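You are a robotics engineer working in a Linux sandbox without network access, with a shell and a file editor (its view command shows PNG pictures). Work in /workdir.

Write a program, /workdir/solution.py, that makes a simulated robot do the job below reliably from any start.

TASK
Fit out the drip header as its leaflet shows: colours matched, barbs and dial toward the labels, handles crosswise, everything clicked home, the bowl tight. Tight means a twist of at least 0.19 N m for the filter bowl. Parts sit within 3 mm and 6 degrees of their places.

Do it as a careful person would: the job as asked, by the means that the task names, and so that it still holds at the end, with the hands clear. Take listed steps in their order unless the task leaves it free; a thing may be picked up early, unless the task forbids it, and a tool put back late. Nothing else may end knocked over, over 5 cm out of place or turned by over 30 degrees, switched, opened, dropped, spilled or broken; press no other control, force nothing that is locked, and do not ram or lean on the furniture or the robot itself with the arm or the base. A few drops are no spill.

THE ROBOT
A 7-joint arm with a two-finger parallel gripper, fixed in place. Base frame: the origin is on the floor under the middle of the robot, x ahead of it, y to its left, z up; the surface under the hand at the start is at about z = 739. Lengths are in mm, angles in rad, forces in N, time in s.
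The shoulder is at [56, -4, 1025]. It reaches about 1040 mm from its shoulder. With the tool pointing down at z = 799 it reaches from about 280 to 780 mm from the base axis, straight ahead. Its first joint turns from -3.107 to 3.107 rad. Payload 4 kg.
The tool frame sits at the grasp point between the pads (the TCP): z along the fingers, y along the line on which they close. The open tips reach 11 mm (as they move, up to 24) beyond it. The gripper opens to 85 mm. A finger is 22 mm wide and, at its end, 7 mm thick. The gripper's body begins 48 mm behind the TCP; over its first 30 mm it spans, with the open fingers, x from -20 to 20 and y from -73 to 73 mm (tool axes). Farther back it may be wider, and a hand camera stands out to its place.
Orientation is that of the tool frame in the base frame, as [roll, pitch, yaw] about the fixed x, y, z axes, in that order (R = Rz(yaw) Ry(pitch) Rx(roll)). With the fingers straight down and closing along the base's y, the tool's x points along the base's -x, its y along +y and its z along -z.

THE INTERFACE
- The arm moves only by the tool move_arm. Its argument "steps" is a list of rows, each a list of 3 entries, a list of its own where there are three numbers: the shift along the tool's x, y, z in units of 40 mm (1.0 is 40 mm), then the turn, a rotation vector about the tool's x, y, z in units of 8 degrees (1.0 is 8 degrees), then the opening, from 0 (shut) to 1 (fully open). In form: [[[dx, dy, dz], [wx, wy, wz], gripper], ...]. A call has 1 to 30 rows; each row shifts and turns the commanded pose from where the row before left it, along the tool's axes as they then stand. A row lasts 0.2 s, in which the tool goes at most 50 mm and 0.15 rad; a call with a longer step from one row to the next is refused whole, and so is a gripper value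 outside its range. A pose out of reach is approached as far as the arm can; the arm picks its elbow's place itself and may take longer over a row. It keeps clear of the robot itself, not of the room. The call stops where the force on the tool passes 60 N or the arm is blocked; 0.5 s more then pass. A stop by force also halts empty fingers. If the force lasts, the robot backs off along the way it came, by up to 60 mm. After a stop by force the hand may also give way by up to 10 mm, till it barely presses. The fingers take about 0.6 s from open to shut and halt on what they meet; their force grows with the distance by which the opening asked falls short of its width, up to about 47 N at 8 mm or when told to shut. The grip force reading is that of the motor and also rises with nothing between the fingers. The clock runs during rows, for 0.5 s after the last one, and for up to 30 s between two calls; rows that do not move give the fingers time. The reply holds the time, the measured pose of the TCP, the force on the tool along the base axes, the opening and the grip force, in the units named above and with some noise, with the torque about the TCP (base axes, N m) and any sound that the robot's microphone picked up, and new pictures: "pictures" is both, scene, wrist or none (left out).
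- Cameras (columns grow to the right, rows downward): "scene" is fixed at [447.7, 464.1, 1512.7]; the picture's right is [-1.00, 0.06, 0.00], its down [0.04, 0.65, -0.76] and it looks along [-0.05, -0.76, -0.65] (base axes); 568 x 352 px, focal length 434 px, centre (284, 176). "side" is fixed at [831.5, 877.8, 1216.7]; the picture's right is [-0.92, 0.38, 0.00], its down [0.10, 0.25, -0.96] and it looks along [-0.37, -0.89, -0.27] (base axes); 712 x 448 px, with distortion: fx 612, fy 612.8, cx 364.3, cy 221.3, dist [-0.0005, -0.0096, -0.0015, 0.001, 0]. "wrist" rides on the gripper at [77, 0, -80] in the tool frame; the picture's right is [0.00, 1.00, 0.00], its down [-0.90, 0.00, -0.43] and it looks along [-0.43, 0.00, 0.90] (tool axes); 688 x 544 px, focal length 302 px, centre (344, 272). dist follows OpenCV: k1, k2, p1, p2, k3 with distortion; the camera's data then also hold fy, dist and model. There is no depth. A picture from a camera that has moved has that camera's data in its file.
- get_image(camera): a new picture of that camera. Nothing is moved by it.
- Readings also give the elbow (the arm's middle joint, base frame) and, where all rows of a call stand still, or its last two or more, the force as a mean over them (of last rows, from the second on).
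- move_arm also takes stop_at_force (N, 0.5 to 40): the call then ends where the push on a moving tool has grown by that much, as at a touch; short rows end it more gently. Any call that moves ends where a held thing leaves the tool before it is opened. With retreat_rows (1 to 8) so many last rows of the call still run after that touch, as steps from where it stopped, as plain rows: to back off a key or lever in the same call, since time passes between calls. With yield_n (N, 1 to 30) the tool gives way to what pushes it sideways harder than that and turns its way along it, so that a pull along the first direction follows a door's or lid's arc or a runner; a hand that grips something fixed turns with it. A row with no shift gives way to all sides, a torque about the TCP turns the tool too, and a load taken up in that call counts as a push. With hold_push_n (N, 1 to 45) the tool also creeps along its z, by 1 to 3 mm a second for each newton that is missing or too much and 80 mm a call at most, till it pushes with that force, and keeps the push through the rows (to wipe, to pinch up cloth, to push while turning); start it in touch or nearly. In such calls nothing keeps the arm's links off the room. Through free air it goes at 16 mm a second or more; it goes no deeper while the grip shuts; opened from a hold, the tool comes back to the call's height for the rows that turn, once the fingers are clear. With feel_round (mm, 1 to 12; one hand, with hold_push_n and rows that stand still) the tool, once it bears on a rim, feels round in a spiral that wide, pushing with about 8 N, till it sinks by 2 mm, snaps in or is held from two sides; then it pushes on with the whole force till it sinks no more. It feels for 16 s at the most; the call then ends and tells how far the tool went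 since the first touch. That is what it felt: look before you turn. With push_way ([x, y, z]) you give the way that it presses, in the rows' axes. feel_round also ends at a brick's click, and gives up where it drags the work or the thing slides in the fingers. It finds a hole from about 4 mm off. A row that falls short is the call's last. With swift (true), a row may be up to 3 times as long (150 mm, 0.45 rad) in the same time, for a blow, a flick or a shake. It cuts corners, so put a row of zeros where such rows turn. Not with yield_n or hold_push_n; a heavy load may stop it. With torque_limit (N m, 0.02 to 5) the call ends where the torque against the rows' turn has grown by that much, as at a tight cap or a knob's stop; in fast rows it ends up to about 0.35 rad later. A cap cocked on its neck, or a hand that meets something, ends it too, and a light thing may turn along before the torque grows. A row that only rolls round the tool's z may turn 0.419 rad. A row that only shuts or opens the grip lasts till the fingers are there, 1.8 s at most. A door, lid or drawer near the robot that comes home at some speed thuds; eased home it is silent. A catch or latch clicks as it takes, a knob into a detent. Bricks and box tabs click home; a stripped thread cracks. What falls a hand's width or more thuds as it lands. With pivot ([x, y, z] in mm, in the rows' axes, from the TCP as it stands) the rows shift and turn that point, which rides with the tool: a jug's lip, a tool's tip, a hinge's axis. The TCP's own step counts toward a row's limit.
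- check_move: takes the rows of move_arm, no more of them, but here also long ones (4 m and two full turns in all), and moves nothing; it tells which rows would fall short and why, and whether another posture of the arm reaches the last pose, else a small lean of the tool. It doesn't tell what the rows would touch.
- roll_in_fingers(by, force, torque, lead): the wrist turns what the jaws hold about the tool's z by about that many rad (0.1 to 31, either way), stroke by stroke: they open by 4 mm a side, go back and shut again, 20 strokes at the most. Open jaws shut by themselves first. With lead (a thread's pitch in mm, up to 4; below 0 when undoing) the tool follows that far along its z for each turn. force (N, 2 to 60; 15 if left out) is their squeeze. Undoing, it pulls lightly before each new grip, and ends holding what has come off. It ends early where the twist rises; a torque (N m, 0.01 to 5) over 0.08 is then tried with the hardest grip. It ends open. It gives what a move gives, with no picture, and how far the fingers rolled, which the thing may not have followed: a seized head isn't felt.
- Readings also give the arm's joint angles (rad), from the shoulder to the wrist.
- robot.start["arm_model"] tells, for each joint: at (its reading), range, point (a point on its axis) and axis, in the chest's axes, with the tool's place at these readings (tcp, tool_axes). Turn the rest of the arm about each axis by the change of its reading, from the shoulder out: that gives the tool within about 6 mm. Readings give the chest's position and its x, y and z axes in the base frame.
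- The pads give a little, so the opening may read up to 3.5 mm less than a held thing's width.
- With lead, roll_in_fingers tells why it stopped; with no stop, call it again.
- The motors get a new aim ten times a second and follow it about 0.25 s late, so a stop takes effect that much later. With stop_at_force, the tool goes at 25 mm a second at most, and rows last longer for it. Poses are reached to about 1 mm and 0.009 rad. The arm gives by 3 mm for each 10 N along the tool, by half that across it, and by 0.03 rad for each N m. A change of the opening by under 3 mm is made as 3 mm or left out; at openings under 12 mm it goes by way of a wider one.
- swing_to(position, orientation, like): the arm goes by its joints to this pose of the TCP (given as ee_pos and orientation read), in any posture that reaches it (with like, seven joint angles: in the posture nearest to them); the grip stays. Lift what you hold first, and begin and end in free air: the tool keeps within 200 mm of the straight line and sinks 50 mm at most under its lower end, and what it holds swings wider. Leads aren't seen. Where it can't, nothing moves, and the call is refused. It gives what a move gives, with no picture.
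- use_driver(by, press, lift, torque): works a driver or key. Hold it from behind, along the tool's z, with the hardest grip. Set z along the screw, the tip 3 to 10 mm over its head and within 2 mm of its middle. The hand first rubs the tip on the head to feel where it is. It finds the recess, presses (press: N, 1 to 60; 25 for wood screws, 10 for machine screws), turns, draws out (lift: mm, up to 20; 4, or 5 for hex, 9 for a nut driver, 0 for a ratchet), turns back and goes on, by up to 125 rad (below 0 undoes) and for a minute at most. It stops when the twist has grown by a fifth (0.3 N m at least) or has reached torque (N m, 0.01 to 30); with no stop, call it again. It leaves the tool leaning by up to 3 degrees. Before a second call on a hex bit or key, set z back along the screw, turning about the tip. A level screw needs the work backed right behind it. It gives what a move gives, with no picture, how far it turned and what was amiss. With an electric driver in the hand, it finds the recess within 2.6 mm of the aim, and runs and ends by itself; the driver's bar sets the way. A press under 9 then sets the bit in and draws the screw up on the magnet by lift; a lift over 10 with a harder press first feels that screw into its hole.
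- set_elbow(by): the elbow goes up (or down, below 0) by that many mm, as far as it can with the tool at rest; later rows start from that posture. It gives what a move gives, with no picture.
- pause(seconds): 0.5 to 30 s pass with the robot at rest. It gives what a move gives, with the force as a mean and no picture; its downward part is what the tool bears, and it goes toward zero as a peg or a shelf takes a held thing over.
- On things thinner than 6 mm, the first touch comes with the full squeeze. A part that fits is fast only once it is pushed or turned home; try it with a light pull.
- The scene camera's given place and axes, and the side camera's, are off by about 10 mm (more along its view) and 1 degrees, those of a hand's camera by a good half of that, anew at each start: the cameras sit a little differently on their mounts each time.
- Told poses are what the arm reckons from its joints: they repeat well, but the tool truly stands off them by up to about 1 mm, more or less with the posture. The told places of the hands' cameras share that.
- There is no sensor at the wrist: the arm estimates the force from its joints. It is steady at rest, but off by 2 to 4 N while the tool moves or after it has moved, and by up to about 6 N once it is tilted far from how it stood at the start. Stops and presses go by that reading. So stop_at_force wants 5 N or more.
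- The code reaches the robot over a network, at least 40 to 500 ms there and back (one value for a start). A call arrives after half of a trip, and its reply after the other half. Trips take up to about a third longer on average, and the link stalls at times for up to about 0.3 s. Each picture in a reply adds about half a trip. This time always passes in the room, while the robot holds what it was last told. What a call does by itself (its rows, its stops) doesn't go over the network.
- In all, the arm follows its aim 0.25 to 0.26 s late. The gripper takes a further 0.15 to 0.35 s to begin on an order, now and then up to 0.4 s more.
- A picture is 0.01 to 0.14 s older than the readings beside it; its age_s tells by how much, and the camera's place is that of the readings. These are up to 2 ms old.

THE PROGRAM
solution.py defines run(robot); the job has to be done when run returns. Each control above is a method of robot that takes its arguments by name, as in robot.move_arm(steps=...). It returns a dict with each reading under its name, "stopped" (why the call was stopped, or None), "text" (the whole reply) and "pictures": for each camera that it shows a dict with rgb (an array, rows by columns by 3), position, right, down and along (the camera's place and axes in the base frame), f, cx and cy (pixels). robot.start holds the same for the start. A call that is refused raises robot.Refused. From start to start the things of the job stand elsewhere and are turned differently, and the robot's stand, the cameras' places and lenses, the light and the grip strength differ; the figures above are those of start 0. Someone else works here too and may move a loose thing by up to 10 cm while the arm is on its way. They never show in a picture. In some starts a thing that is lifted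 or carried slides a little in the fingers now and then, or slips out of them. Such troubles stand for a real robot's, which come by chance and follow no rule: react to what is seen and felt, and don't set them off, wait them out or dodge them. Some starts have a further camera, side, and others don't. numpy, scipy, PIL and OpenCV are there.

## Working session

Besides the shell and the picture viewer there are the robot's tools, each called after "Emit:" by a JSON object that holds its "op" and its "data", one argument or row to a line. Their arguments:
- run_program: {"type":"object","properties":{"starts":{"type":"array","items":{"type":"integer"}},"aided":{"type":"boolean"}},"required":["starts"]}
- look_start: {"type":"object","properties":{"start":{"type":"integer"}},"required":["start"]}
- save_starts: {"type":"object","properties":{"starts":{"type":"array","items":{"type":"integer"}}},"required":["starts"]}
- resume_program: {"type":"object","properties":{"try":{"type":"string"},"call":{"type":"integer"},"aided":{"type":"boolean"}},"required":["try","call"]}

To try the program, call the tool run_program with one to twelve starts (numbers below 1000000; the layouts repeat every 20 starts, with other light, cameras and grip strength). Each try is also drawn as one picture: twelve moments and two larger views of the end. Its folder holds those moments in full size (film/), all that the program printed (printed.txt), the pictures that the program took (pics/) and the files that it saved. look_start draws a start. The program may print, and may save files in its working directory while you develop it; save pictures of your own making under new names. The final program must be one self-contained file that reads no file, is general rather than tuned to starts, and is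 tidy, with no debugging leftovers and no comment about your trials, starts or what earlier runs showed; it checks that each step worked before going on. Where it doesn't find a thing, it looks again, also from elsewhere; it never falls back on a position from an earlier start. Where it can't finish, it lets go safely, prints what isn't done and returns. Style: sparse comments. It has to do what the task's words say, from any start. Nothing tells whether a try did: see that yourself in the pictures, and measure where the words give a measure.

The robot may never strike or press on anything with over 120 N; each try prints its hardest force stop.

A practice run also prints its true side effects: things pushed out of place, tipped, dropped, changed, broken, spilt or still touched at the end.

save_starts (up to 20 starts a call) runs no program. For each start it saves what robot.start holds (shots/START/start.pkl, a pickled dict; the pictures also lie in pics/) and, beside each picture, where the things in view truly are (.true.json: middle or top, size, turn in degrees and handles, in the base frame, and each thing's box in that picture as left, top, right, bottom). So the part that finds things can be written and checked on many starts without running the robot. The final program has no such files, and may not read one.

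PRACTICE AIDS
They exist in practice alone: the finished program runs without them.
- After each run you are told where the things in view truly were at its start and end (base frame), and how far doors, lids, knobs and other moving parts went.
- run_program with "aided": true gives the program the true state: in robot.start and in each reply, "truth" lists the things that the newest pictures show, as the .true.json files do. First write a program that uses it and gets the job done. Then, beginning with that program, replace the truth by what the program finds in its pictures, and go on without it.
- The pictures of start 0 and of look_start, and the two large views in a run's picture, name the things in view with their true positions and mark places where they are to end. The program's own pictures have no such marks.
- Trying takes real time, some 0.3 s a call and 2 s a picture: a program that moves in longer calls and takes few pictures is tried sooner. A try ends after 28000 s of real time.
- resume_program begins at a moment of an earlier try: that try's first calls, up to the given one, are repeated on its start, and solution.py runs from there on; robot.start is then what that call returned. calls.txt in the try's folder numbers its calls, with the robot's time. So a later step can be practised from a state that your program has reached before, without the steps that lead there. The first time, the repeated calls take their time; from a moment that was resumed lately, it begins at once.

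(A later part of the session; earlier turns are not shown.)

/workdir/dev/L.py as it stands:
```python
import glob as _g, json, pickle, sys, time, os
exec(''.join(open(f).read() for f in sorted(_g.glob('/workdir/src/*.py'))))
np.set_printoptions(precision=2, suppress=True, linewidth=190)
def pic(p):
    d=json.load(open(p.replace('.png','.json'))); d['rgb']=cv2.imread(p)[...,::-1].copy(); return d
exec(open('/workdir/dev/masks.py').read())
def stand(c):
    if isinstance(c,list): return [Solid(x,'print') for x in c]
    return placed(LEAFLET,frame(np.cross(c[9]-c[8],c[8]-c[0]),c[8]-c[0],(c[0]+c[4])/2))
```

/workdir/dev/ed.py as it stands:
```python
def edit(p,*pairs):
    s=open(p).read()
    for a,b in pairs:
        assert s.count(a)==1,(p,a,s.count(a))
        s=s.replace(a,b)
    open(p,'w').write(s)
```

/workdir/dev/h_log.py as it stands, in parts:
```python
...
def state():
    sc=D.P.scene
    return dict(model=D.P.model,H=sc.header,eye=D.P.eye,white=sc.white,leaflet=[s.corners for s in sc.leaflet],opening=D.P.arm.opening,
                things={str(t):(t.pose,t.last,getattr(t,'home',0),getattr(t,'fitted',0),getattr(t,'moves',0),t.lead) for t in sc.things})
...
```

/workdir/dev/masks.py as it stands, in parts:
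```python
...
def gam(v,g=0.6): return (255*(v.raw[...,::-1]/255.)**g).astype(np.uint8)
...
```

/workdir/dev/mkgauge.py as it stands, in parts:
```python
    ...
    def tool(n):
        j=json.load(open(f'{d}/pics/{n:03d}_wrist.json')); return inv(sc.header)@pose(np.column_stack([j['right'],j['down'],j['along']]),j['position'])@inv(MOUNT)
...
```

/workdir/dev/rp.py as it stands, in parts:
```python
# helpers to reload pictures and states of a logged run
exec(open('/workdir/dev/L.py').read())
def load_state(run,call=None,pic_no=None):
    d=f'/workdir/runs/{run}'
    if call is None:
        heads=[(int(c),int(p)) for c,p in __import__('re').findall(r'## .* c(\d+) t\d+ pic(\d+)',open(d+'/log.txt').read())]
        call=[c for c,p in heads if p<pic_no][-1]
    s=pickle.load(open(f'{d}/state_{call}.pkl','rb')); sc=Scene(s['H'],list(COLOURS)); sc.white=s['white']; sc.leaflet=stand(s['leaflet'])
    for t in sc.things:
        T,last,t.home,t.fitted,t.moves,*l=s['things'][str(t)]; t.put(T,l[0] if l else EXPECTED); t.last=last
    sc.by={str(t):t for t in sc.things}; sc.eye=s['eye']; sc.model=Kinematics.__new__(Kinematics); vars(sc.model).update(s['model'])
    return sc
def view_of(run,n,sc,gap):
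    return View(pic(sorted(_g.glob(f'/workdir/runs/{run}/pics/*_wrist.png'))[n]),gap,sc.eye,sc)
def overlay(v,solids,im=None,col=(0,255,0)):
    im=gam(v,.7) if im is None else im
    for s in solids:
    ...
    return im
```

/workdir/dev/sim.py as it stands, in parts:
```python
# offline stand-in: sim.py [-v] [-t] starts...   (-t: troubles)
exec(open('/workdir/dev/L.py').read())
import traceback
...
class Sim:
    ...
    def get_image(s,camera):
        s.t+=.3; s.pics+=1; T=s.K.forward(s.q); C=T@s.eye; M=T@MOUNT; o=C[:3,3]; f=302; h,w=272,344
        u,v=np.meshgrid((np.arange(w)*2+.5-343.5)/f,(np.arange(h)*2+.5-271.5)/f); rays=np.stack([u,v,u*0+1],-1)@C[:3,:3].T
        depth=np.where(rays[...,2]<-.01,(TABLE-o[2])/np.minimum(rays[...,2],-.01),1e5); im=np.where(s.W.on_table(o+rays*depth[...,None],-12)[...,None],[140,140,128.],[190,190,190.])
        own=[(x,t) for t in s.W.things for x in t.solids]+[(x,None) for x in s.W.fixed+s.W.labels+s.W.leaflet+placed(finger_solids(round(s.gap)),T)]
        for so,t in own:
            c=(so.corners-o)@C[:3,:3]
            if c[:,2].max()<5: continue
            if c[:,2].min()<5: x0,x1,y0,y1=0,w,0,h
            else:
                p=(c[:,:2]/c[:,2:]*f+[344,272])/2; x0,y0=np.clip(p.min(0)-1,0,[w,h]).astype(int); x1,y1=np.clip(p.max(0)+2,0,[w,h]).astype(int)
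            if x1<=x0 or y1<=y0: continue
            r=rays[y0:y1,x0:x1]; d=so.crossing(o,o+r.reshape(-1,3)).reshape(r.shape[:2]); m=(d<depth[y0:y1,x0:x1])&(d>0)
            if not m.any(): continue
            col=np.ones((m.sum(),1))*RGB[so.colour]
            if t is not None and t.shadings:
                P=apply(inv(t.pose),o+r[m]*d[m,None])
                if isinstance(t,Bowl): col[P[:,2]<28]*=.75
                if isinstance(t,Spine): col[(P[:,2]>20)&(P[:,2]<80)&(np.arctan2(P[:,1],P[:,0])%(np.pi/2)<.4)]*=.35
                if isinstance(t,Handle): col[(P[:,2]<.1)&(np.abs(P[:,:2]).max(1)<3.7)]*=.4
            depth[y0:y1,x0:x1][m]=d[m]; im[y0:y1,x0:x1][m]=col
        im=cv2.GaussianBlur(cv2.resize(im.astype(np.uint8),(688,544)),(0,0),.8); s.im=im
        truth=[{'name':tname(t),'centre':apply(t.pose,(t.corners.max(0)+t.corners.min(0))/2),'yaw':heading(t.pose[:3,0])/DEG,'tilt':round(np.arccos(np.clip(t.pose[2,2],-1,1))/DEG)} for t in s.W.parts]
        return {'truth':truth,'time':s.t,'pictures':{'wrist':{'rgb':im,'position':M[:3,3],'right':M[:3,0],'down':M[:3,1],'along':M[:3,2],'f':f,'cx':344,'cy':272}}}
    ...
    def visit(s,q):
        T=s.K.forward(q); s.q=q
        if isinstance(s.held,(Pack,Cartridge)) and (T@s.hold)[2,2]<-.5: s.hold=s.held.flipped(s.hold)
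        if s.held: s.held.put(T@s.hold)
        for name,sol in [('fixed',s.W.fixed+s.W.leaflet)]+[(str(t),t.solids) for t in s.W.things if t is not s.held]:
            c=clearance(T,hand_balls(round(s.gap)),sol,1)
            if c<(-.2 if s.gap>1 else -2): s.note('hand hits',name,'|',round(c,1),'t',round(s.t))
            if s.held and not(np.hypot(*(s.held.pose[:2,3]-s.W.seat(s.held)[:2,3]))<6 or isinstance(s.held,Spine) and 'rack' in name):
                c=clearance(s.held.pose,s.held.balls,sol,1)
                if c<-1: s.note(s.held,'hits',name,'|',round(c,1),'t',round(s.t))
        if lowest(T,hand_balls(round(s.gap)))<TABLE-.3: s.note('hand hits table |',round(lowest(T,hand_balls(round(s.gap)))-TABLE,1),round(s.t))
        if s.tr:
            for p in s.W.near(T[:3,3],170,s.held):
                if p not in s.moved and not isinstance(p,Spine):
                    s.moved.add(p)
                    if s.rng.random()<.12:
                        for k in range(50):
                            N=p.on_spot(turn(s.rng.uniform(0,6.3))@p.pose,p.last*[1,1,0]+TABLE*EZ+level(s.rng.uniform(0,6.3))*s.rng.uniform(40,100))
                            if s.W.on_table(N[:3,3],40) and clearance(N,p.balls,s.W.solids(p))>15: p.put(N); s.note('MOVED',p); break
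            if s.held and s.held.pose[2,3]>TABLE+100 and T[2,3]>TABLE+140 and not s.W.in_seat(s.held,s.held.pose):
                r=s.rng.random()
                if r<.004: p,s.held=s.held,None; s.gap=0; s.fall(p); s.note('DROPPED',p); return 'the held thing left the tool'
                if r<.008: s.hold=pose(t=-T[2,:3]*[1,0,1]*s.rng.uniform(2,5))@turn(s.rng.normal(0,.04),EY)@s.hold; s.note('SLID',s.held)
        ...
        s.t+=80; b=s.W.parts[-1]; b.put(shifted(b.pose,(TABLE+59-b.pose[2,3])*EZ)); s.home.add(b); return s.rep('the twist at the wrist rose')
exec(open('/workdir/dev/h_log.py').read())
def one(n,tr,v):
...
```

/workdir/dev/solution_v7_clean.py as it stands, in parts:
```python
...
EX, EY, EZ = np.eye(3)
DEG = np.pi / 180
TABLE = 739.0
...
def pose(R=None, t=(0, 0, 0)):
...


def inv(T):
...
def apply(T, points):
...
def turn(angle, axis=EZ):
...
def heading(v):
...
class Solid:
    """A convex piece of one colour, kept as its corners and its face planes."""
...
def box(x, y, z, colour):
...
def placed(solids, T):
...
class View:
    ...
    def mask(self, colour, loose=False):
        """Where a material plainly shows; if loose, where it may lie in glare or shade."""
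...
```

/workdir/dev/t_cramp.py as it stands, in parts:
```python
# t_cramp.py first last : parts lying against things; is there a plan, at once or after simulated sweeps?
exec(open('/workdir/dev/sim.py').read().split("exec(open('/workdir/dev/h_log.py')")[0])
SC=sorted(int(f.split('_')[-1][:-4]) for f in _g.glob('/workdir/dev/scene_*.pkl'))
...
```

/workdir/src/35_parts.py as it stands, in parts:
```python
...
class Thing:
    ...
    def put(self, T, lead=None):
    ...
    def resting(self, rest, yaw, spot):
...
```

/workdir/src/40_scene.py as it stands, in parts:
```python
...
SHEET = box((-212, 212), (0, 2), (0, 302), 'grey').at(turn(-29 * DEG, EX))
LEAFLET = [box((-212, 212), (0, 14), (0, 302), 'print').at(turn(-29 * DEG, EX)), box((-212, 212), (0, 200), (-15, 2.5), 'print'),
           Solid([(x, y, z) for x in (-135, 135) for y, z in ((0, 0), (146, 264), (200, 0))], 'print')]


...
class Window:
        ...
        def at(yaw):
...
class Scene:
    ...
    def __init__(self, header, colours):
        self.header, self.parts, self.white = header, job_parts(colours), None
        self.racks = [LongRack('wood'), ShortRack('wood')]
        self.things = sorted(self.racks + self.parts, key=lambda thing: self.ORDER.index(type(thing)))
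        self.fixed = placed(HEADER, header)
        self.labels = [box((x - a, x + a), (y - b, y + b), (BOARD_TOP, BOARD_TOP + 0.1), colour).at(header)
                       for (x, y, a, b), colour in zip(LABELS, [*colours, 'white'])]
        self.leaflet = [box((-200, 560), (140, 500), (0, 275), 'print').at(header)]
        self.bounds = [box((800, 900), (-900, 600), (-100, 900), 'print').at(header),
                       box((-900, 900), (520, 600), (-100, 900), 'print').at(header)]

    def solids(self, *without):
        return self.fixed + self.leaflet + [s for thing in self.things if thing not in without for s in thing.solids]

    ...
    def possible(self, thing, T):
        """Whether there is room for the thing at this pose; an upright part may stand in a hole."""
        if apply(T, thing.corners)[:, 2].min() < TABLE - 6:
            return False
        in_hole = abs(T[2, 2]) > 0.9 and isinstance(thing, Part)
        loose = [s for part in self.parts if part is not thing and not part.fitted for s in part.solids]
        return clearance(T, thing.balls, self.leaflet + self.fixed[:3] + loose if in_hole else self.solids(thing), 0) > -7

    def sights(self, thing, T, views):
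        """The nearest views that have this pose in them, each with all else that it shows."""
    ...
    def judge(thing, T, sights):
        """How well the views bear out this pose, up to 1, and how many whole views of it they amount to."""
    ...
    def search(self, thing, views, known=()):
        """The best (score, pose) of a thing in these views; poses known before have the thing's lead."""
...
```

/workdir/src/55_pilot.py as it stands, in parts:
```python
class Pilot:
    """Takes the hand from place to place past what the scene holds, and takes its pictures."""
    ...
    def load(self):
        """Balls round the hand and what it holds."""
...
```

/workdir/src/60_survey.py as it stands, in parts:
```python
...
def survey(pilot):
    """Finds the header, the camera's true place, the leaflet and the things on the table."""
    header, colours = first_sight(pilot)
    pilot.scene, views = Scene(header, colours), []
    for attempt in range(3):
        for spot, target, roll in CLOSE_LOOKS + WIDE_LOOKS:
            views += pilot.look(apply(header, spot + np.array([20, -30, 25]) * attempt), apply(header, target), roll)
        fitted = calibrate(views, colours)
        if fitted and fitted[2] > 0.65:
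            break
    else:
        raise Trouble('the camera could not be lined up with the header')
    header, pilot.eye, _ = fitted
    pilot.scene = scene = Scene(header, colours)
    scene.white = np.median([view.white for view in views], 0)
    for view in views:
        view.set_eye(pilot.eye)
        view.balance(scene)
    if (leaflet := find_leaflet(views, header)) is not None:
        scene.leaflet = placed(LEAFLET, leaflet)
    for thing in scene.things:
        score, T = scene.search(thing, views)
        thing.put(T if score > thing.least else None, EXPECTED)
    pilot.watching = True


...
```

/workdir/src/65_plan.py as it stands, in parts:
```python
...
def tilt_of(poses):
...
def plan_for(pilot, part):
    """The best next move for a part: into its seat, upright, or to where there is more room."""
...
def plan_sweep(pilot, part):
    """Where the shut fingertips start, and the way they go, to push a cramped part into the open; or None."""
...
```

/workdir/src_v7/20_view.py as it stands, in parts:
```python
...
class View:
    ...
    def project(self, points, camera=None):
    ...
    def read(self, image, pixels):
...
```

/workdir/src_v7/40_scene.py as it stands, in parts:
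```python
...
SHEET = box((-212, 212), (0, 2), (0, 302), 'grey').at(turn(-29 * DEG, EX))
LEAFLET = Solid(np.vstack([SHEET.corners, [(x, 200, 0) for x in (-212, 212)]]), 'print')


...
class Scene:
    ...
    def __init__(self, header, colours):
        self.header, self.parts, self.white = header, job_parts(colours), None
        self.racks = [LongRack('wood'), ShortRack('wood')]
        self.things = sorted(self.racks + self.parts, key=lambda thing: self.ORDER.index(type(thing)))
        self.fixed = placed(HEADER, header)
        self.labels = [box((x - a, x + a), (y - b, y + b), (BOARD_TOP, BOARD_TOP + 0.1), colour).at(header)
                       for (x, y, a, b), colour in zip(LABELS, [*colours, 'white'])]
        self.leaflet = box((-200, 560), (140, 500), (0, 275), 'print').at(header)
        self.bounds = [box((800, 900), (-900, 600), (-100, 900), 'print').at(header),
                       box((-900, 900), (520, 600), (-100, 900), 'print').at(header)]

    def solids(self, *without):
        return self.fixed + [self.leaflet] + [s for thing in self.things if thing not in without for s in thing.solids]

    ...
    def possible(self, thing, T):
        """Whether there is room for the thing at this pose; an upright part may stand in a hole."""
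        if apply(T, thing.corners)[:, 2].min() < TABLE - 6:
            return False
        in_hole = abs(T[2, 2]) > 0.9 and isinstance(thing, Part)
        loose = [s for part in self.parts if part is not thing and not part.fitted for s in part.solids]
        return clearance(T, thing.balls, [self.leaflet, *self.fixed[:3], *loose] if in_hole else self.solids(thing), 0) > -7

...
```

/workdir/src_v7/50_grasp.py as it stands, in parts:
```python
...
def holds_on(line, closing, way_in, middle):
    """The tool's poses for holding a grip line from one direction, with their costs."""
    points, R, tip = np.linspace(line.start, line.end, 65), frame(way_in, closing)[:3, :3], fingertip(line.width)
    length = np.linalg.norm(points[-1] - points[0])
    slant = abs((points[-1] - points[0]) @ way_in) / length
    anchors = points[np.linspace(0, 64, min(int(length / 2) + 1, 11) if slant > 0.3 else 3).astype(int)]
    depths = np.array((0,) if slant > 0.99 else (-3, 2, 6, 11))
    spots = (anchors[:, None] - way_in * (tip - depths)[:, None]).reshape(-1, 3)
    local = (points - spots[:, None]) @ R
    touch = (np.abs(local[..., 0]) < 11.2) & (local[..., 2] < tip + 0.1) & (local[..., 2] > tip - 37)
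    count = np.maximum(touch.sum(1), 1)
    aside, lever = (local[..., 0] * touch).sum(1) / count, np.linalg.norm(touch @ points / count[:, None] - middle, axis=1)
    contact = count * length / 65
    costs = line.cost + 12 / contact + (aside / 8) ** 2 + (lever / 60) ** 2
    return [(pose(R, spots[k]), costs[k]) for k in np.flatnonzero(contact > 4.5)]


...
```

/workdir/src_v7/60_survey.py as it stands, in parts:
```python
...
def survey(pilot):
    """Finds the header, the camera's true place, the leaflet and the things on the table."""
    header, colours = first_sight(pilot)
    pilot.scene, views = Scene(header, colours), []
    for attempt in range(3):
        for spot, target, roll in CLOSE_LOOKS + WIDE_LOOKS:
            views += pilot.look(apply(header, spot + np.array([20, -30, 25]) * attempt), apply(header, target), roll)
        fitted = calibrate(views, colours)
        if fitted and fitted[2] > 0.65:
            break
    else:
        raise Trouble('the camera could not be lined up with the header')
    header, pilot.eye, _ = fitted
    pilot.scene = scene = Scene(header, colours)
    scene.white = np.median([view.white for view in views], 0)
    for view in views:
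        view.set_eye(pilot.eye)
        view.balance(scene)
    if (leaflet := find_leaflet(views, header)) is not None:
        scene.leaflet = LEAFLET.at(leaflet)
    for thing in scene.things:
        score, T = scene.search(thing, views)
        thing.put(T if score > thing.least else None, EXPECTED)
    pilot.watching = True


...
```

```bash
cd /workdir; for s in 1 2 3 4 5 7 9 17; do echo "== $s: $(grep -c BACKWARD runs/028_start$s/log.txt) backward, $(grep -c SWEEP runs/028_start$s/log.txt) sweeps, $(grep -c ' w17 ' runs/028_start$s/log.txt) face plans, $(grep -c BOW runs/028_start$s/log.txt) bows, $(grep -c HIGH runs/028_start$s/log.txt) high"; done; echo; grep "STUDY spine\|SWEEP spine\|plan spine\|TROUBLE.*spine" runs/028_start5/log.txt | sed -E 's/cpu[0-9.]+//; s/pic[0-9-]+ //; s/rv\[[^]]*\]//' | uniq | cut -c1-170 | head -40
```

```text
== 1: 0 backward, 0 sweeps, 0 face plans, 0 bows, 0 high
== 2: 0 backward, 0 sweeps, 0 face plans, 0 bows, 0 high
== 3: 0 backward, 0 sweeps, 2 face plans, 0 bows, 0 high
== 4: 0 backward, 0 sweeps, 0 face plans, 0 bows, 0 high
== 5: 0 backward, 1 sweeps, 0 face plans, 2 bows, 1 high
== 7: 0 backward, 0 sweeps, 0 face plans, 0 bows, 0 high
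== 9: 0 backward, 1 sweeps, 0 face plans, 0 bows, 0 high
== 17: 0 backward, 1 sweeps, 1 face plans, 1 bows, 0 high

  plan spine F0.4 0/0 w15 tcp[ 0.   0.  53.6] open33 up1.00 
  STUDY spine t1183  0.47>0.47 [350.7 -65.4  16.9]  up0.10 apart 382 [err [ 309.  -111.5   14.3] true [-4.  49.7  7.1] yaw -90 tilt 90]
  plan spine s9.9 22/68 w15 tcp[ 7.5 24.4 56.6] open33 up0.10 
  STUDY spine t1210  0.50>0.50 [349.7 -64.1  14.2]  up0.13 apart 3 [err [ 308.2 -110.2   13.1] true [-4.  49.7  7.1] yaw -90 tilt 90]
  plan spine s10.9 21/68 w15 tcp[ 7.  24.6 72.3] open33 up0.13 
  STUDY spine t1240  0.19>0.51 LOST [err [ 308.2 -110.2   13.1] true [-4.  49.7  7.1] yaw -90 tilt 90]
  STUDY spine t1267  0.22>0.23 LOST [err [ 331.5 -382.5    0.8] true [-4.  49.7  7.1] yaw -90 tilt 90]
  STUDY spine t1300  0.34>0.34 [174.8 165.4  11.3]  up-0.09 apart 194 [err [224.6 118.3   0.1] true [-4.  49.7  7.1] yaw -90 tilt 90]
  plan spine s8.6 3/8 w15 tcp[-0.4 22.5 43. ] open33 up-0.09 
  STUDY spine t1330  0.18>0.20 LOST [err [308.3 127.5  39. ] true [-4.  49.7  7.1] yaw -90 tilt 90]
  STUDY spine t1364  0.52>0.52 [290.6 185.2   0.2]  up1.00 apart 103 [err [294.6 135.4  39.1] true [-4.  49.7  7.1] yaw -90 tilt 90]
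  plan spine F0.8 15/15 w15 tcp[-2.5  2.5 59.2] open33 up1.00 
  STUDY spine t1404  0.44>0.44 LOST [err [294.6 135.4  39.1] true [-4.  49.7  7.1] yaw -90 tilt 90]
  STUDY spine t1446  0.14>0.14 LOST [err [188.5 117.6  39. ] true [-4.  49.7  7.1] yaw -90 tilt 90]
  STUDY spine t1466  0.04>0.09 LOST [err [ 451.9 -382.     0.7] true [-4.  49.7  7.1] yaw -90 tilt 90]
  STUDY spine t1496  0.35>0.35 LOST [err [366.  158.6   0.5] true [-4.  49.7  7.1] yaw -90 tilt 90]
  STUDY spine t1525  0.42>0.43 LOST [err [303.4 129.2  39. ] true [-4.  49.7  7.1] yaw -90 tilt 90]
  STUDY spine t1560  -0.01>-0.01 LOST [err [466.5  28.   39. ] true [-4.  49.7  7.1] yaw -90 tilt 90]
  STUDY spine t1601  0.33>0.33 LOST [err [366.3 140.3   0.6] true [-4.  49.7  7.1] yaw -90 tilt 90]
  STUDY spine t1660  0.33>0.43 LOST [err [151.2 126.6   0.3] true [-4.  49.7  7.1] yaw -90 tilt 90]
  TROUBLE <run_path>.Stuck: the spine is nowhere to be seen @ ['new', 'advance', 'find']
  STUDY spine t1708  0.26>0.26 LOST [err [291.1 118.1  39. ] true [-4.  49.7  7.1] yaw -90 tilt 90]
  STUDY spine t1738  0.08>0.10 LOST [err [ 450.7 -382.2    0.9] true [-4.  49.7  7.1] yaw -90 tilt 90]
  STUDY spine t1764  0.36>0.36 [176.7 155.9  12.7]  up-0.11 apart 194 [err [225.7 114.4   0.4] true [-4.  49.7  7.1] yaw -90 tilt 90]
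  plan spine s8.2 1/8 w15 tcp[-1.4 22.4 43. ] open33 up-0.11 
  STUDY spine t1795  0.34>0.34 LOST [err [225.7 114.4   0.4] true [-4.  49.7  7.1] yaw -90 tilt 90]
  STUDY spine t1814  0.20>0.20 LOST [err [ 331.1 -382.5    0.8] true [-4.  49.7  7.1] yaw -90 tilt 90]
  STUDY spine t1856  0.01>0.06 LOST [err [167.  127.5   0.5] true [-4.  49.7  7.1] yaw -90 tilt 90]
  STUDY spine t1897  0.37>0.37 [245.2 166.9   5.9]  up0.03 apart 124 [err [294.8 123.2   0. ] true [-4.  49.7  7.1] yaw -90 tilt 90]
  plan spine s9.9 2/0 w15 tcp[-0.2 22.7  4. ] open33 up0.03 
  TROUBLE <run_path>.Trouble: the fingers missed the spine @ ['new', 'advance', 'carry_out', 'new', 'new', 'pick']
  STUDY spine t1954  0.30>0.30 LOST [err [293.7 123.4  -0. ] true [-4.  49.7  7.1] yaw -90 tilt 90]
  STUDY spine t1974  0.19>0.23 LOST [err [245.5 117.   39. ] true [-4.  49.7  7.1] yaw -90 tilt 90]
  STUDY spine t2020  0.21>0.21 LOST [err [218.1 125.9  39. ] true [-4.  49.7  7.1] yaw -90 tilt 90]
  STUDY spine t2052  0.53>0.53 [321.2 193.8   0.1]  up1.00 apart 109 [err [325.2 144.1  39. ] true [-4.  49.7  7.1] yaw -90 tilt 90]
  plan spine F1.0 15/15 w15 tcp[-2.5  2.5 74.9] open33 up1.00 
```

```bash
cd /workdir; grep "STUDY yellow\|SWEEP\|plan yellow [ch]\|TROUBLE.*yellow\|BACKW" runs/028_start7/log.txt | sed -E 's/cpu[0-9.]+//; s/pic[0-9-]+ //; s/rv\[[^]]*\]//' | uniq | cut -c1-170 | head -44; echo; grep -h -A3 "SWEEP" runs/028_start{1,2,3,4,9,17}/log.txt | grep "SWEEP\|STUDY\|stop" | sed -E 's/cpu[0-9.]+//; s/pic[0-9-]+ //; s/rv\[[^]]*\]//' | cut -c1-150 | head -30
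```

```text
  plan yellow cartridge s4.1 30/30 w14 tcp[-3.4  5.9 30.5] open32 up1.00 
  plan yellow cartridge F1.6 0/0 w14 tcp[ 0.   0.  45.9] open32 up1.00 
  STUDY yellow cartridge t217  0.09>0.10 LOST [err [-23.3  14.5   9. ] true [271.7 -51.8  22. ] yaw 37 tilt 90]
  STUDY yellow cartridge t509  0.04>0.73 [273.6 -54.2  40.9]  up-0.91 apart 37 [err [-2.   2.9  4.3] true [271.7 -51.8  22. ] yaw 37 tilt 90]
  plan yellow cartridge none up-0.91 
  TROUBLE <run_path>.Stuck: there is no way to take hold of the yellow cartridge @ ['new', 'advance']
  STUDY yellow cartridge t541  0.71>0.72 [275.7 -54.2  40.9]  up-0.85 apart 3 [err [-1.6  3.8  5.3] true [271.7 -51.8  22. ] yaw 37 tilt 90]
  plan yellow cartridge s11.4 13/45 w14 tcp[ 5.3 18.8 -6.6] open32 up-0.85 
  TROUBLE <run_path>.Trouble: the fingers missed the yellow cartridge @ ['new', 'advance', 'carry_out', 'new', 'new', 'pick']
  STUDY yellow cartridge t589  0.74>0.74 [275.2 -53.2  41.2]  up-0.86 apart 1 [err [-2.5  4.1  5.5] true [271.7 -51.8  22. ] yaw 37 tilt 90]
  plan yellow cartridge none up-0.86 
  TROUBLE <run_path>.Stuck: there is no way to take hold of the yellow cartridge @ ['new', 'advance']
  STUDY yellow cartridge t615  0.74>0.74 [275.3 -54.3  41.4]  up-0.85 apart 1 [err [-2.2  3.5  5.7] true [271.7 -51.8  22. ] yaw 37 tilt 90]
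  plan yellow cartridge s9.3 16/45 w14 tcp[-0.1 19.6 -6.6] open32 up-0.85 
  STUDY yellow cartridge t647  0.75>0.77 [282.5 -33.1   6.9]  up0.60 apart 41 [err [ 0.3 11.3 -5.5] true [271.7 -51.8  22. ] yaw 37 tilt 90]
  plan yellow handle F1.8 0/0 w16 tcp[ 0.   0.  28.9] open34 up1.00 
  STUDY yellow handle t1033  0.84>0.84 [287.1  49.9  17. ]  up-1.00 apart 26 [err [ 0.5 -0.9  0.5] true [286.6  50.7   8. ] yaw -3 tilt 180]
  plan yellow handle none up-1.00 
  TROUBLE <run_path>.Stuck: there is no way to take hold of the yellow handle @ ['new', 'advance']
  STUDY yellow handle t1141  0.95>0.95 [287.5  50.   17.1]  up-1.00 apart 0 [err [ 0.9 -0.8  0.6] true [286.6  50.7   8. ] yaw -3 tilt 180]
  plan yellow handle none up-1.00 
  TROUBLE <run_path>.Stuck: there is no way to take hold of the yellow handle @ ['new', 'advance']
  STUDY yellow handle t1347  0.95>0.95 [287.5  50.1  17.2]  up-1.00 apart 0 [err [ 0.8 -0.7  0.7] true [286.6  50.7   8. ] yaw -3 tilt 180]
  plan yellow handle none up-1.00 
  TROUBLE <run_path>.Stuck: there is no way to take hold of the yellow handle @ ['new', 'advance']
  STUDY yellow handle t1387  0.86>0.86 [287.2  50.2  17.3]  up-1.00 apart 0 [err [ 0.5 -0.6  0.8] true [286.6  50.7   8. ] yaw -3 tilt 180]

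  SWEEP red handle [-34.8   9.4   0. ] tilt 17.2
  STUDY red handle t1041  0.79>0.79 [123.2  62.4  -0.1]  up1.00 apart 9 
  SWEEP blue handle [-31.2  18.    0. ] tilt 17.2
  STUDY blue handle t938  0.88>0.88 [267.6  90.4   8. ]  up0.03 apart 4 [err [-0.3 -0.2  0.4] true [275.7  87.1   7.9] yaw -114 tilt 85]
```

```bash
cd /workdir; grep -n -A8 "INJECTED" runs/028_start5/log.txt | tail -12 | cut -c1-200; grep -n "STUDY spine" runs/028_start5/log.txt | head -2 | cut -c1-100; cat > /tmp/v28.py <<'E'
exec(open('/workdir/dev/rp.py').read())
import re
def crop(run,n,spot,gap=0,r=80):
    sc=load_state(run,None,n+1); v=view_of(run,n,sc,gap); p=v.project(apply(sc.header,spot)).astype(int)
    im=cv2.copyMakeBorder(gam(v,.7),400,400,400,400,0); p=np.clip(p,-300,[980,840])+400
    return cv2.resize(im[p[1]-r:p[1]+r,p[0]-r:p[0]+r],(320,320),interpolation=cv2.INTER_CUBIC)
a=int(re.search(r'STUDY spine pic(\d+)',open('/workdir/runs/028_start5/log.txt').read())[1])
rows=[[crop('028_start5',n,(-4,50,7),r=100) for n in range(a,a+4)],[crop('028_start1',n,(254,-64,22),r=55) for n in (21,22)]+[crop('028_start3',n,(184,-52,22),r=55) for n in (21,22)]]
cv2.imwrite('/tmp/m.png',np.vstack([np.hstack(r) for r in rows]))
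E
OMP_NUM_THREADS=1 python3 /tmp/v28.py; cat > /tmp/s97c.py <<'E'
exec(open('/workdir/dev/rp.py').read())
sc=load_state('027_start97',181); sc.leaflet=[Solid(pickle.load(open('/workdir/runs/027_start97/state_181.pkl','rb'))['leaflet'],'print')]
class R: start=pickle.load(open('/workdir/shots/17/start.pkl','rb'))
P=Pilot(R); P.scene=sc; P.model=P.arm.model=sc.model; P.eye=sc.eye
p=sc.by['yellow cartridge']
for k in range(2):
    s=plan_sweep(P,p); print(s and (s[1]@sc.header[:3,:3],tilt_of(s[0])/DEG))
    sc.leaflet=stand(sc.leaflet[0].corners)
E
OMP_NUM_THREADS=1 python3 /tmp/s97c.py; cat src/20_view.py | sed -n 1,110p
```

```text
227-  hover pic116 moved [ 0.9 -0.4 -0.7] apart 2.1 score 0.66 [err [-0.6 -0.6  2.1] true [285.2  68.6  15.1] yaw 19 tilt 87] 
228-  down pic117 moved [ 0.3 -0.6 -0. ] apart 1.5 score 0.61 [err [-0.5 -1.4  1.7] true [285.2  68.6  15.1] yaw 19 tilt 87] 
--
285:  INJECTED drop mode 1 [-33.7  47.   44.9] rv[ 27.1  28.6 130.8]
286-  TROUBLE <run_path>.Trouble: practice drop @ ['new', 'advance', 'carry_out', 'carry']
287-  let go 116.0
288-## spine c651 t1162 pic145 cpu126
289-  STUDY spine pic146-149 t1183 cpu4 0.47>0.47 [350.7 -65.4  16.9] rv[ 61.5 -69.2 -73.7] up0.10 apart 382 [err [ 309.  -111.5   14.3] true [-4.  49.7  7.1] yaw -90 tilt 90]
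290-  plan spine s9.9 22/68 w15 tcp[ 7.5 24.4 56.6] open33 up0.10 cpu3.7
291-  hover pic150 moved [0. 0. 0.] apart 0.0 score 0.40 [err [ 309.  -111.5   14.3] true [-4.  49.7  7.1] yaw -90 tilt 90] REPLAN
292-  not picked
293-## spine c662 t1191 pic150 cpu133
289:  STUDY spine pic146-149 t1183 cpu4 0.47>0.47 [350.7 -65.4  16.9] rv[ 61.5 -69.2 -73.7] up0.10 a
294:  STUDY spine pic151-153 t1210 cpu2 0.50>0.50 [349.7 -64.1  14.2] rv[ 61.1 -67.2 -75.4] up0.13 a
(array([  0.01, -72.  ,   0.  ]), np.float64(34.37746770784939))
(array([ 36.01, -62.35,   0.  ]), np.float64(34.37746770784939))


MOUNT = pose(np.array([[0, -0.9021, -0.4314], [1, 0, 0], [0, -0.4314, 0.9021]]), (77.0, 0.0, -79.7))
COLOURS = ('red', 'green', 'yellow', 'blue')
# Weights on white-balanced RGB that are high on a material and low on what lies round it.
CONTRAST = {'red': (1, -0.5, -0.5), 'green': (-1, 1.5, -0.5), 'yellow': (0.3, 0.7, -1), 'blue': (-0.5, -0.5, 1),
            'orange': (1.2, -0.4, -0.8), 'wood': (2, -0.5, -1.5), 'black': (-0.45, -0.33, -0.2),
            'white': (0.2, 0.33, 0.45), 'pale': (0.2, 0.33, 0.45), 'grey': (-2.6, -0.3, 2.6)}
# Materials that can't be told apart where they meet. Pale is white that may lie in shade.
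KIN = collections.defaultdict(tuple, {a: pair for pair in (('black', 'grey'), ('white', 'pale'), ('wood', 'orange')) for a in pair})


def alike(a, b):
    return a == b or a in KIN[b]


def fill(canvas, pixels, value):
    if len(pixels):
        cv2.fillConvexPoly(canvas, cv2.convexHull(np.rint(pixels.clip(-20000, 20000) * 8).astype(np.int32)), value, shift=3)


class View:
    """One picture of the hand camera, white-balanced on the table top."""

    def __init__(self, picture, gap, eye, scene=None):
        told = pose(np.column_stack([picture['right'], picture['down'], picture['along']]), picture['position'])
        self.tool = told @ inv(MOUNT)
        self.gap, self.f, self.centre = gap, picture['f'], np.array([picture['cx'], picture['cy']]) - 0.5
        self.raw = picture['rgb']
        self.size = np.array(self.raw.shape[1::-1])
        self.set_eye(eye)
        self.balance(scene)

    def set_eye(self, eye):
        self.eye = eye
        self.camera = self.tool @ eye
        self.origin = self.camera[:3, 3]
        self.fingers = placed([*finger_solids(round(self.gap)), PALM], self.tool)
        self.hand = self.paint(self.fingers, 3)

    def balance(self, scene):
        """Divides the picture by a smooth one of the bare table."""
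        logs = np.log(cv2.resize(self.raw, None, fx=1 / 8, fy=1 / 8, interpolation=cv2.INTER_AREA) + 0.5)
        v, u = np.meshgrid(*(np.linspace(-1, 1, n) for n in logs.shape[:2]), indexing='ij')
        terms = np.stack([1 + 0 * u, u, v, u * u, u * v, v * v], -1)
        pixels = (np.stack([u, v], -1) + 1) / 2 * (self.size - 8) + 4
        free = ~self.read(self.hand, pixels)
        if scene:
            bare = scene.on_table(self.on_level(pixels, TABLE)) & ~self.read(self.paint(scene.solids(), 4), pixels)
            free &= bare | ((free & bare).sum() < 30)
        base = np.log(scene.white) if scene and scene.white is not None else np.median(logs[free & (scene is not None or v < 0.3)], 0)
        weights = np.zeros((6, 3))
        for tint, light in ((0.06, 0.6), (0.045, 0.5), (0.03, 0.4), (0.025, 0.3)):
            off = logs - base - terms @ weights
            plain = free & (np.abs(off - off.mean(-1, keepdims=True)).max(-1) < tint) & (np.abs(off.mean(-1)) < light)
            A = terms[plain]
            weights = np.linalg.solve(A.T @ A + np.diag([3, 15, 15, 40, 40, 40]), A.T @ (logs[plain] - base))
        field = np.exp(base + terms @ weights).astype(np.float32)
        self.white, self.masks = np.median(field[free], 0), {}
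        self.image = cv2.GaussianBlur(self.raw / cv2.resize(field, tuple(self.size)), (0, 0), 0.6)

    def project(self, points, camera=None):
        camera = self.camera if camera is None else camera
        local = (np.asarray(points, float) - camera[:3, 3]) @ camera[:3, :3]
        return local[..., :2] / np.maximum(local[..., 2:], 5.0) * self.f + self.centre

    def on_level(self, pixels, z):
        flat = (np.asarray(pixels, float) - self.centre) / self.f
        rays = flat @ self.camera[:3, :2].T + self.camera[:3, 2]
        return self.origin + rays * ((z - self.origin[2]) / np.minimum(rays[..., 2:], -0.02))

    def inside(self, pixels, border=3):
        return ((pixels >= border) & (pixels < self.size - 1 - border)).all(-1)

    def read(self, image, pixels):
        at = np.clip(np.rint(pixels), 0, self.size - 1).astype(int)
        return image[at[..., 1], at[..., 0]]

    def cast(self, solid):
        """Pixels whose hull is the picture of a solid, also of one that reaches behind the camera."""
        corners, depth = solid.corners, (solid.corners - self.origin) @ self.camera[:3, 2] - 15
        ahead = depth > 0
        if not ahead.all():
            share = (depth[ahead, None] / (depth[ahead, None] - depth[~ahead]))[..., None]
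            corners = np.vstack([corners[ahead], *(corners[ahead, None] * (1 - share) + corners[~ahead] * share)])
        return self.project(corners)

    def paint(self, solids, grow=0):
        """The pixels that these solids cover."""
        canvas = np.zeros(self.raw.shape[:2], np.uint8)
        for solid in solids:
            fill(canvas, self.cast(solid), 1)
        return cv2.dilate(canvas, np.ones((2 * grow + 1,) * 2)) > 0

    def mask(self, colour, loose=False):
        """Where a material plainly shows; if loose, where it may lie in glare or shade."""
        if not self.masks:
            hue, sat, value = cv2.split(cv2.cvtColor(cv2.GaussianBlur(self.image, (0, 0), 0.6), cv2.COLOR_RGB2HSV))
            vivid, cold = sat * value > 0.09, (hue > 185) & (hue < 260)
            red, green, yellow = (hue > 340) | (hue < 10), (hue > 105) & (hue < 175), (hue > 37) & (hue < 62)
            brown = (hue >= 10) & (hue <= 37)
            grey = cold & (sat > 0.06) & (sat <= 0.47) & (value < 1.3)
            black = (sat <= 0.47) & ((cold & (sat > 0.06) & (value < 0.85)) | (value < 0.27))
            white = (sat < 0.3) & ((cold & (sat > 0.045) & (value > 0.95)) | ((value > 1.3) & (cold | (sat < 0.06))))
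            dull = grey | black | ((sat < 0.12) & (value < 0.7))
            masks = {'red': (red & (sat > 0.42) & vivid, red & (sat > 0.2)),
                     'green': (green & (sat > 0.25) & (sat * value > 0.06), (hue > 90) & (hue < 190) & (sat > 0.1)),
                     'yellow': (yellow & (sat > 0.46) & vivid, (hue > 30) & (hue < 66) & (sat > 0.27)),
                     'blue': (cold & (sat > 0.47) & vivid, cold & (sat > 0.25)),
                     'orange': ((hue > 5) & (hue < 32) & (sat > 0.6) & vivid, (red | brown) & (sat > 0.3)),Traceback (most recent call last):
  File "/tmp/s97c.py", line 8, in <module>
    sc.leaflet=stand(sc.leaflet[0].corners)
               ~~~~~^^^^^^^^^^^^^^^^^^^^^^^
  File "<string>", line 9, in stand
IndexError: index 9 is out of bounds for axis 0 with size 8
```

View /tmp/m.png

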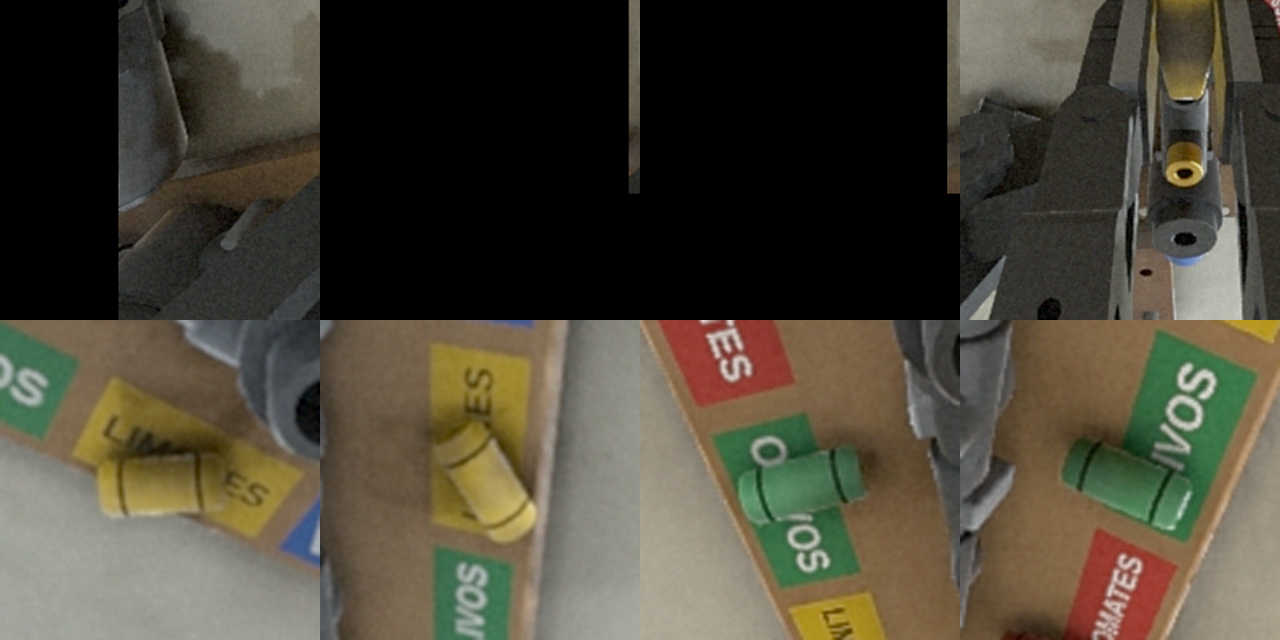

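```bash
cd /workdir; python3 - <<'E'
import sys; sys.path.insert(0,'dev')
from ed import edit
edit('src/40_scene.py',
("""LEAFLET = [box((-212, 212), (0, 14), (0, 302), 'print').at(turn(-29 * DEG, EX)), box((-212, 212), (0, 200), (-15, 2.5), 'print'),
           Solid([(x, y, z) for x in (-135, 135) for y, z in ((0, 0), (146, 264), (200, 0))], 'print')]
""","""LEAFLET = Solid(np.vstack([SHEET.corners, [(x, 200, 0) for x in (-212, 212)]]), 'print')
"""),
("self.leaflet = [box((-200, 560), (140, 500), (0, 275), 'print').at(header)]","self.leaflet = box((-200, 560), (140, 500), (0, 275), 'print').at(header)"),
("self.fixed + self.leaflet + [s","self.fixed + [self.leaflet] + [s"),
("self.leaflet + self.fixed[:3] + loose if in_hole","[self.leaflet, *self.fixed[:3], *loose] if in_hole"))
edit('src/60_survey.py',("scene.leaflet = placed(LEAFLET, leaflet)","scene.leaflet = LEAFLET.at(leaflet)"))
edit('dev/h_log.py',("leaflet=[s.corners for s in sc.leaflet],","leaflet=sc.leaflet.corners,"))
edit('dev/sim.py',("s.W.labels+s.W.leaflet","s.W.labels+[s.W.leaflet]"),("s.W.fixed+s.W.leaflet","s.W.fixed+[s.W.leaflet]"))
s=open('dev/L.py').read(); s=s[:s.index('def stand(c)')]+"def stand(c): return Solid(np.vstack([c[0],c[1][c[1][:,2]>TABLE-5]]) if isinstance(c,list) else c,'print')\n"; open('dev/L.py','w').write(s)
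E
diff src/40_scene.py src_v7/40_scene.py && echo same; cat > /tmp/v28b.py <<'E'
exec(open('/workdir/dev/rp.py').read())
run='028_start5'; sc=load_state(run,651); p=sc.by['spine']; p.put(None)
true=p.resting((90,0),heading(sc.header[:3,0])+np.pi/2,apply(sc.header,(-4,49.7,0))*[1,1,0]+TABLE*EZ)
n=len(_g.glob(f'/workdir/runs/{run}/pics/*_wrist.png')); ims=[]
for k in range(145,min(n,215)):
    v=view_of(run,k,sc,0); s=sc.sights(p,true,[v])
    if not s: continue
    j=sc.judge(p,true,s)
    if j[1]<.3: continue
    f=sc.search(p,[v]); print(k,'dist',round(np.linalg.norm(v.origin-true[:3,3])),'true',np.round(j,2),'found',round(f[0],2),f[1] is not None and apply(inv(sc.header)@f[1],p.middle).round())
    q=v.project(apply(true,p.middle)).astype(int)+400; im=gam(v,.7); m=im.copy(); m[v.mask('white')]=(255,0,255)
    ims.append(np.vstack([cv2.resize(cv2.copyMakeBorder(x,400,400,400,400,0)[q[1]-70:q[1]+70,q[0]-70:q[0]+70],(240,240)) for x in (im,m)]))
    if len(ims)==6: break
cv2.imwrite('/tmp/m.png',np.hstack(ims))
E
OMP_NUM_THREADS=1 timeout 200 python3 /tmp/v28b.py
```

```text
same
145 dist 413 true [0.   0.47] found 0.16 [226. 168.   8.]
146 dist 414 true [0.01 0.38] found 0.0 False
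152 dist 407 true [-0.07  0.72] found 0.41 [161. 173.   8.]
153 dist 559 true [-0.42  0.54] found 0.46 [552. 413.   8.]
163 dist 459 true [-0.37  0.73] found 0.45 [162. 175.   8.]
164 dist 282 true [-0.08  0.75] found 0.44 [-351. -331.    8.]
```

View /tmp/m.png

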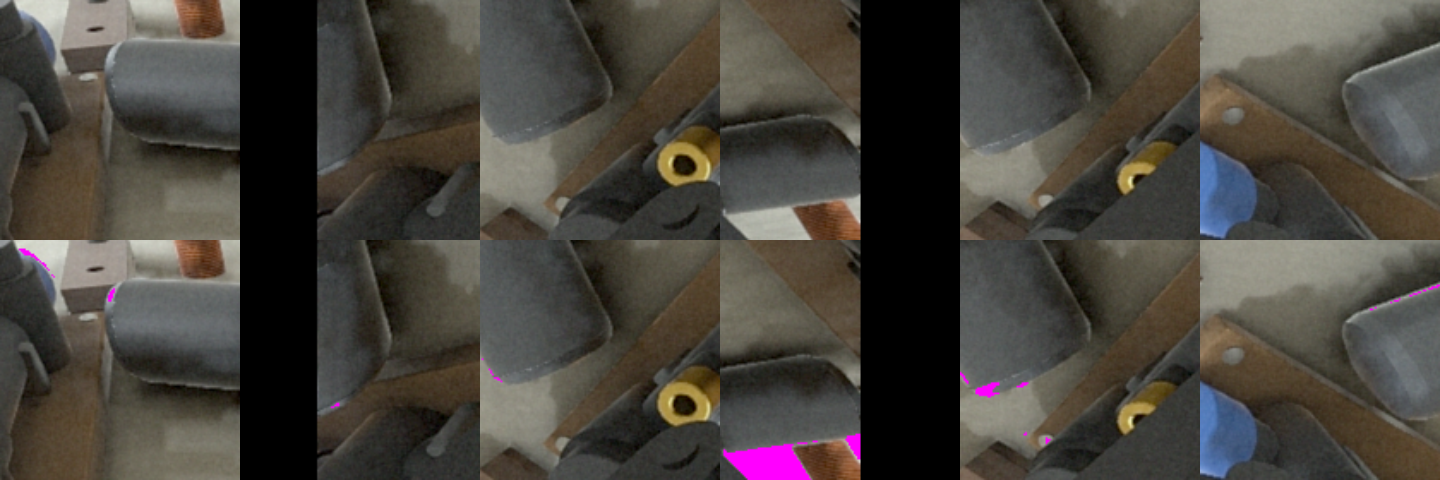

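```bash
cd /workdir; sed -i "s#sorted(_g.glob(f'/workdir/runs/{run}/pics/\*_wrist.png'))\[n\]#sorted(_g.glob(f'/workdir/runs/{run}/pics/*_wrist.png'),key=lambda f:int(os.path.basename(f).split('_')[0]))[n]#" dev/rp.py; grep -c "key=lambda f" dev/rp.py; OMP_NUM_THREADS=1 timeout 200 python3 /tmp/v28b.py
```

```text
1
145 dist 232 true [-0.13  0.8 ] found 0.41 [153. 177.   8.]
146 dist 244 true [0.7  0.55] found 0.83 [202.  55.   8.]
159 dist 448 true [0.32 0.61] found 0.48 [239. 170.  46.]
174 dist 449 true [0.52 0.63] found 0.53 [184. 168.  46.]
184 dist 371 true [0.43 0.37] found 0.47 [190. 188.  46.]
185 dist 449 true [0.33 0.61] found 0.48 [240. 168.  46.]
```

View /tmp/m.png

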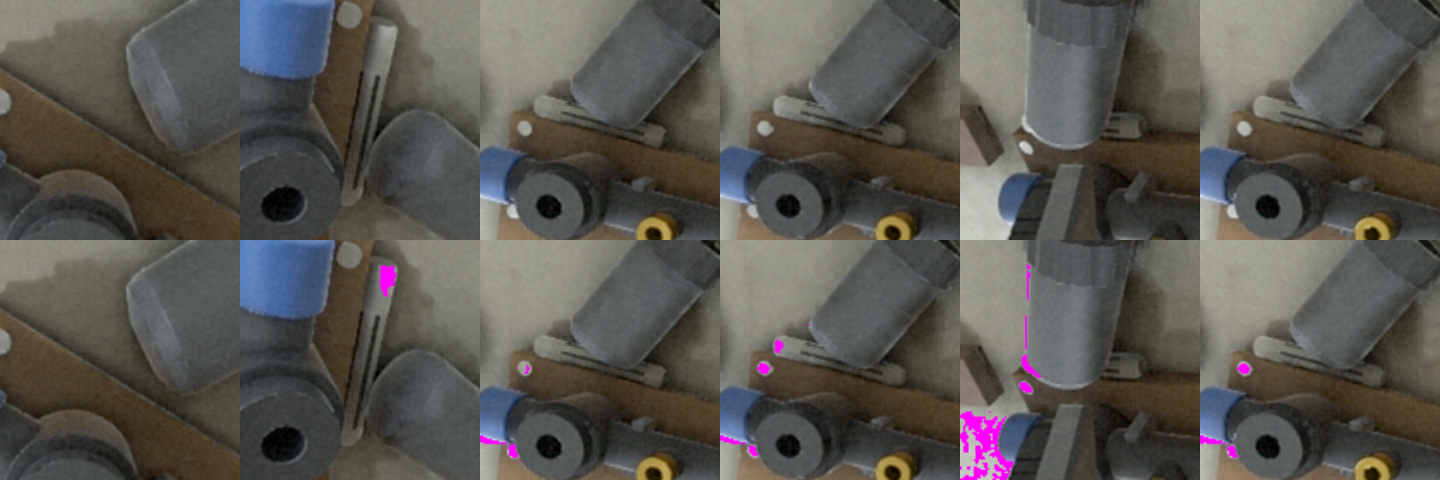

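```bash
cd /workdir; python3 - <<'E'
import sys; sys.path.insert(0,'dev')
from ed import edit
edit('src/50_grasp.py',
("""    depths = np.array((0,) if slant > 0.99 else (-3, 2, 6, 11))
    spots = (anchors[:, None] - way_in * (tip - depths)[:, None]).reshape(-1, 3)
""","""    depths = np.array((0,) if slant > 0.99 else (-3, 2, 6, 11))
    sides = np.array((0, -6, 6) if slant > 0.95 else (0,))
    spots = (anchors[:, None, None] - way_in * (tip - depths)[:, None, None] + R[:, 0] * sides[:, None]).reshape(-1, 3)
"""),
("(lever / 60) ** 2\n","(lever / 60) ** 2 + np.resize(np.abs(sides) / 2, len(spots))\n"))
E
ls runs/028_start7/state_* | wc -l; C=$(grep -B3 "plan yellow handle none" runs/028_start7/log.txt | grep -o "## yellow handle c[0-9]*" | head -1 | grep -o "[0-9]*$"); cat > /tmp/s7.py <<E
exec(open('/workdir/dev/rp.py').read())
sc=load_state('028_start7',$C)
class R: start=pickle.load(open('/workdir/shots/7/start.pkl','rb'))
P=Pilot(R); P.scene=sc; P.model=P.arm.model=sc.model; P.eye=sc.eye
p=sc.by['yellow handle']; print(apply(inv(sc.header),p.last),p.pose[2,2]); t=time.time()
pl=plan_for(P,p); print(time.time()-t,pl and (pl.cost,pl.grasp.width,pl.grasp.tool[:3,3],tilt_of(p.pose@pl.grasp.approach)/DEG))
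E
export OMP_NUM_THREADS=1; python3 /tmp/s7.py; (timeout 300 python3 dev/t_cramp.py - 68 195 59 > /tmp/c_b0.txt 2>&1 &) ; timeout 400 python3 dev/sim.py 6 17 2>&1 | cut -c1-500; cat /tmp/c_b0.txt; grep -h " plan " /tmp/sim_{6,17}.txt | awk '{print $NF}' | sed 's/cpu//' | sort -n | tail -3
```

```text
31
[287.11  49.89   8.49] -0.9999997378614947
0.675161600112915 None
== 6 t1095 cpu88 pics145 ok {'pressed': 10, 'SLID': 1} []
Traceback (most recent call last):
  File "/workdir/dev/sim.py", line 148, in <module>
    for n in [int(a) for a in sys.argv[1:] if a.isdigit()]: r,P=one(n,'-t' in sys.argv,'-v' in sys.argv)
                                                                ~~~^^^^^^^^^^^^^^^^^^^^^^^^^^^^^^^^^^^^^
  File "/workdir/dev/sim.py", line 137, in one
    r=Sim(n,tr,v); D.log=open(f'/tmp/sim_{n}.txt','w'); D.quiet=True; D.n=D.pic=0
  File "/workdir/dev/sim.py", line 17, in __init__
    s.W,s.eye=load_scene(n); s.held=None; s.rng=np.random.default_rng(n); s.tr=troubles; s.v=verbose; s.home=set(); s.notes=[]; s.pics=0; s.moved=set(); s.heard=''
              ~~~~~~~~~~^^^
  File "/workdir/dev/sim.py", line 7, in load_scene
    H,eye,white,L,th=pickle.load(open(f'/workdir/dev/scene_{s}.pkl','rb')); sc=Scene(H,list(COLOURS)); sc.leaflet=stand(L); sc.white=np.array([140,140,128.])
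                                 ~~~~^^^^^^^^^^^^^^^^^^^^^^^^^^^^^^^^^^^^
FileNotFoundError: [Errno 2] No such file or directory: '/workdir/dev/scene_17.pkl'
68 ok  14 green handle [246.  50.   8.] r572 plan14 cpu1
195 BAD 21 red cartridge [225.  56.   7.] r514 stuck cpu14
59 ok  36 blue handle [276. -39.  23.] r536 plan17 cpu1
2.2
2.3
2.6
grep: /tmp/sim_17.txt: No such file or directory
```

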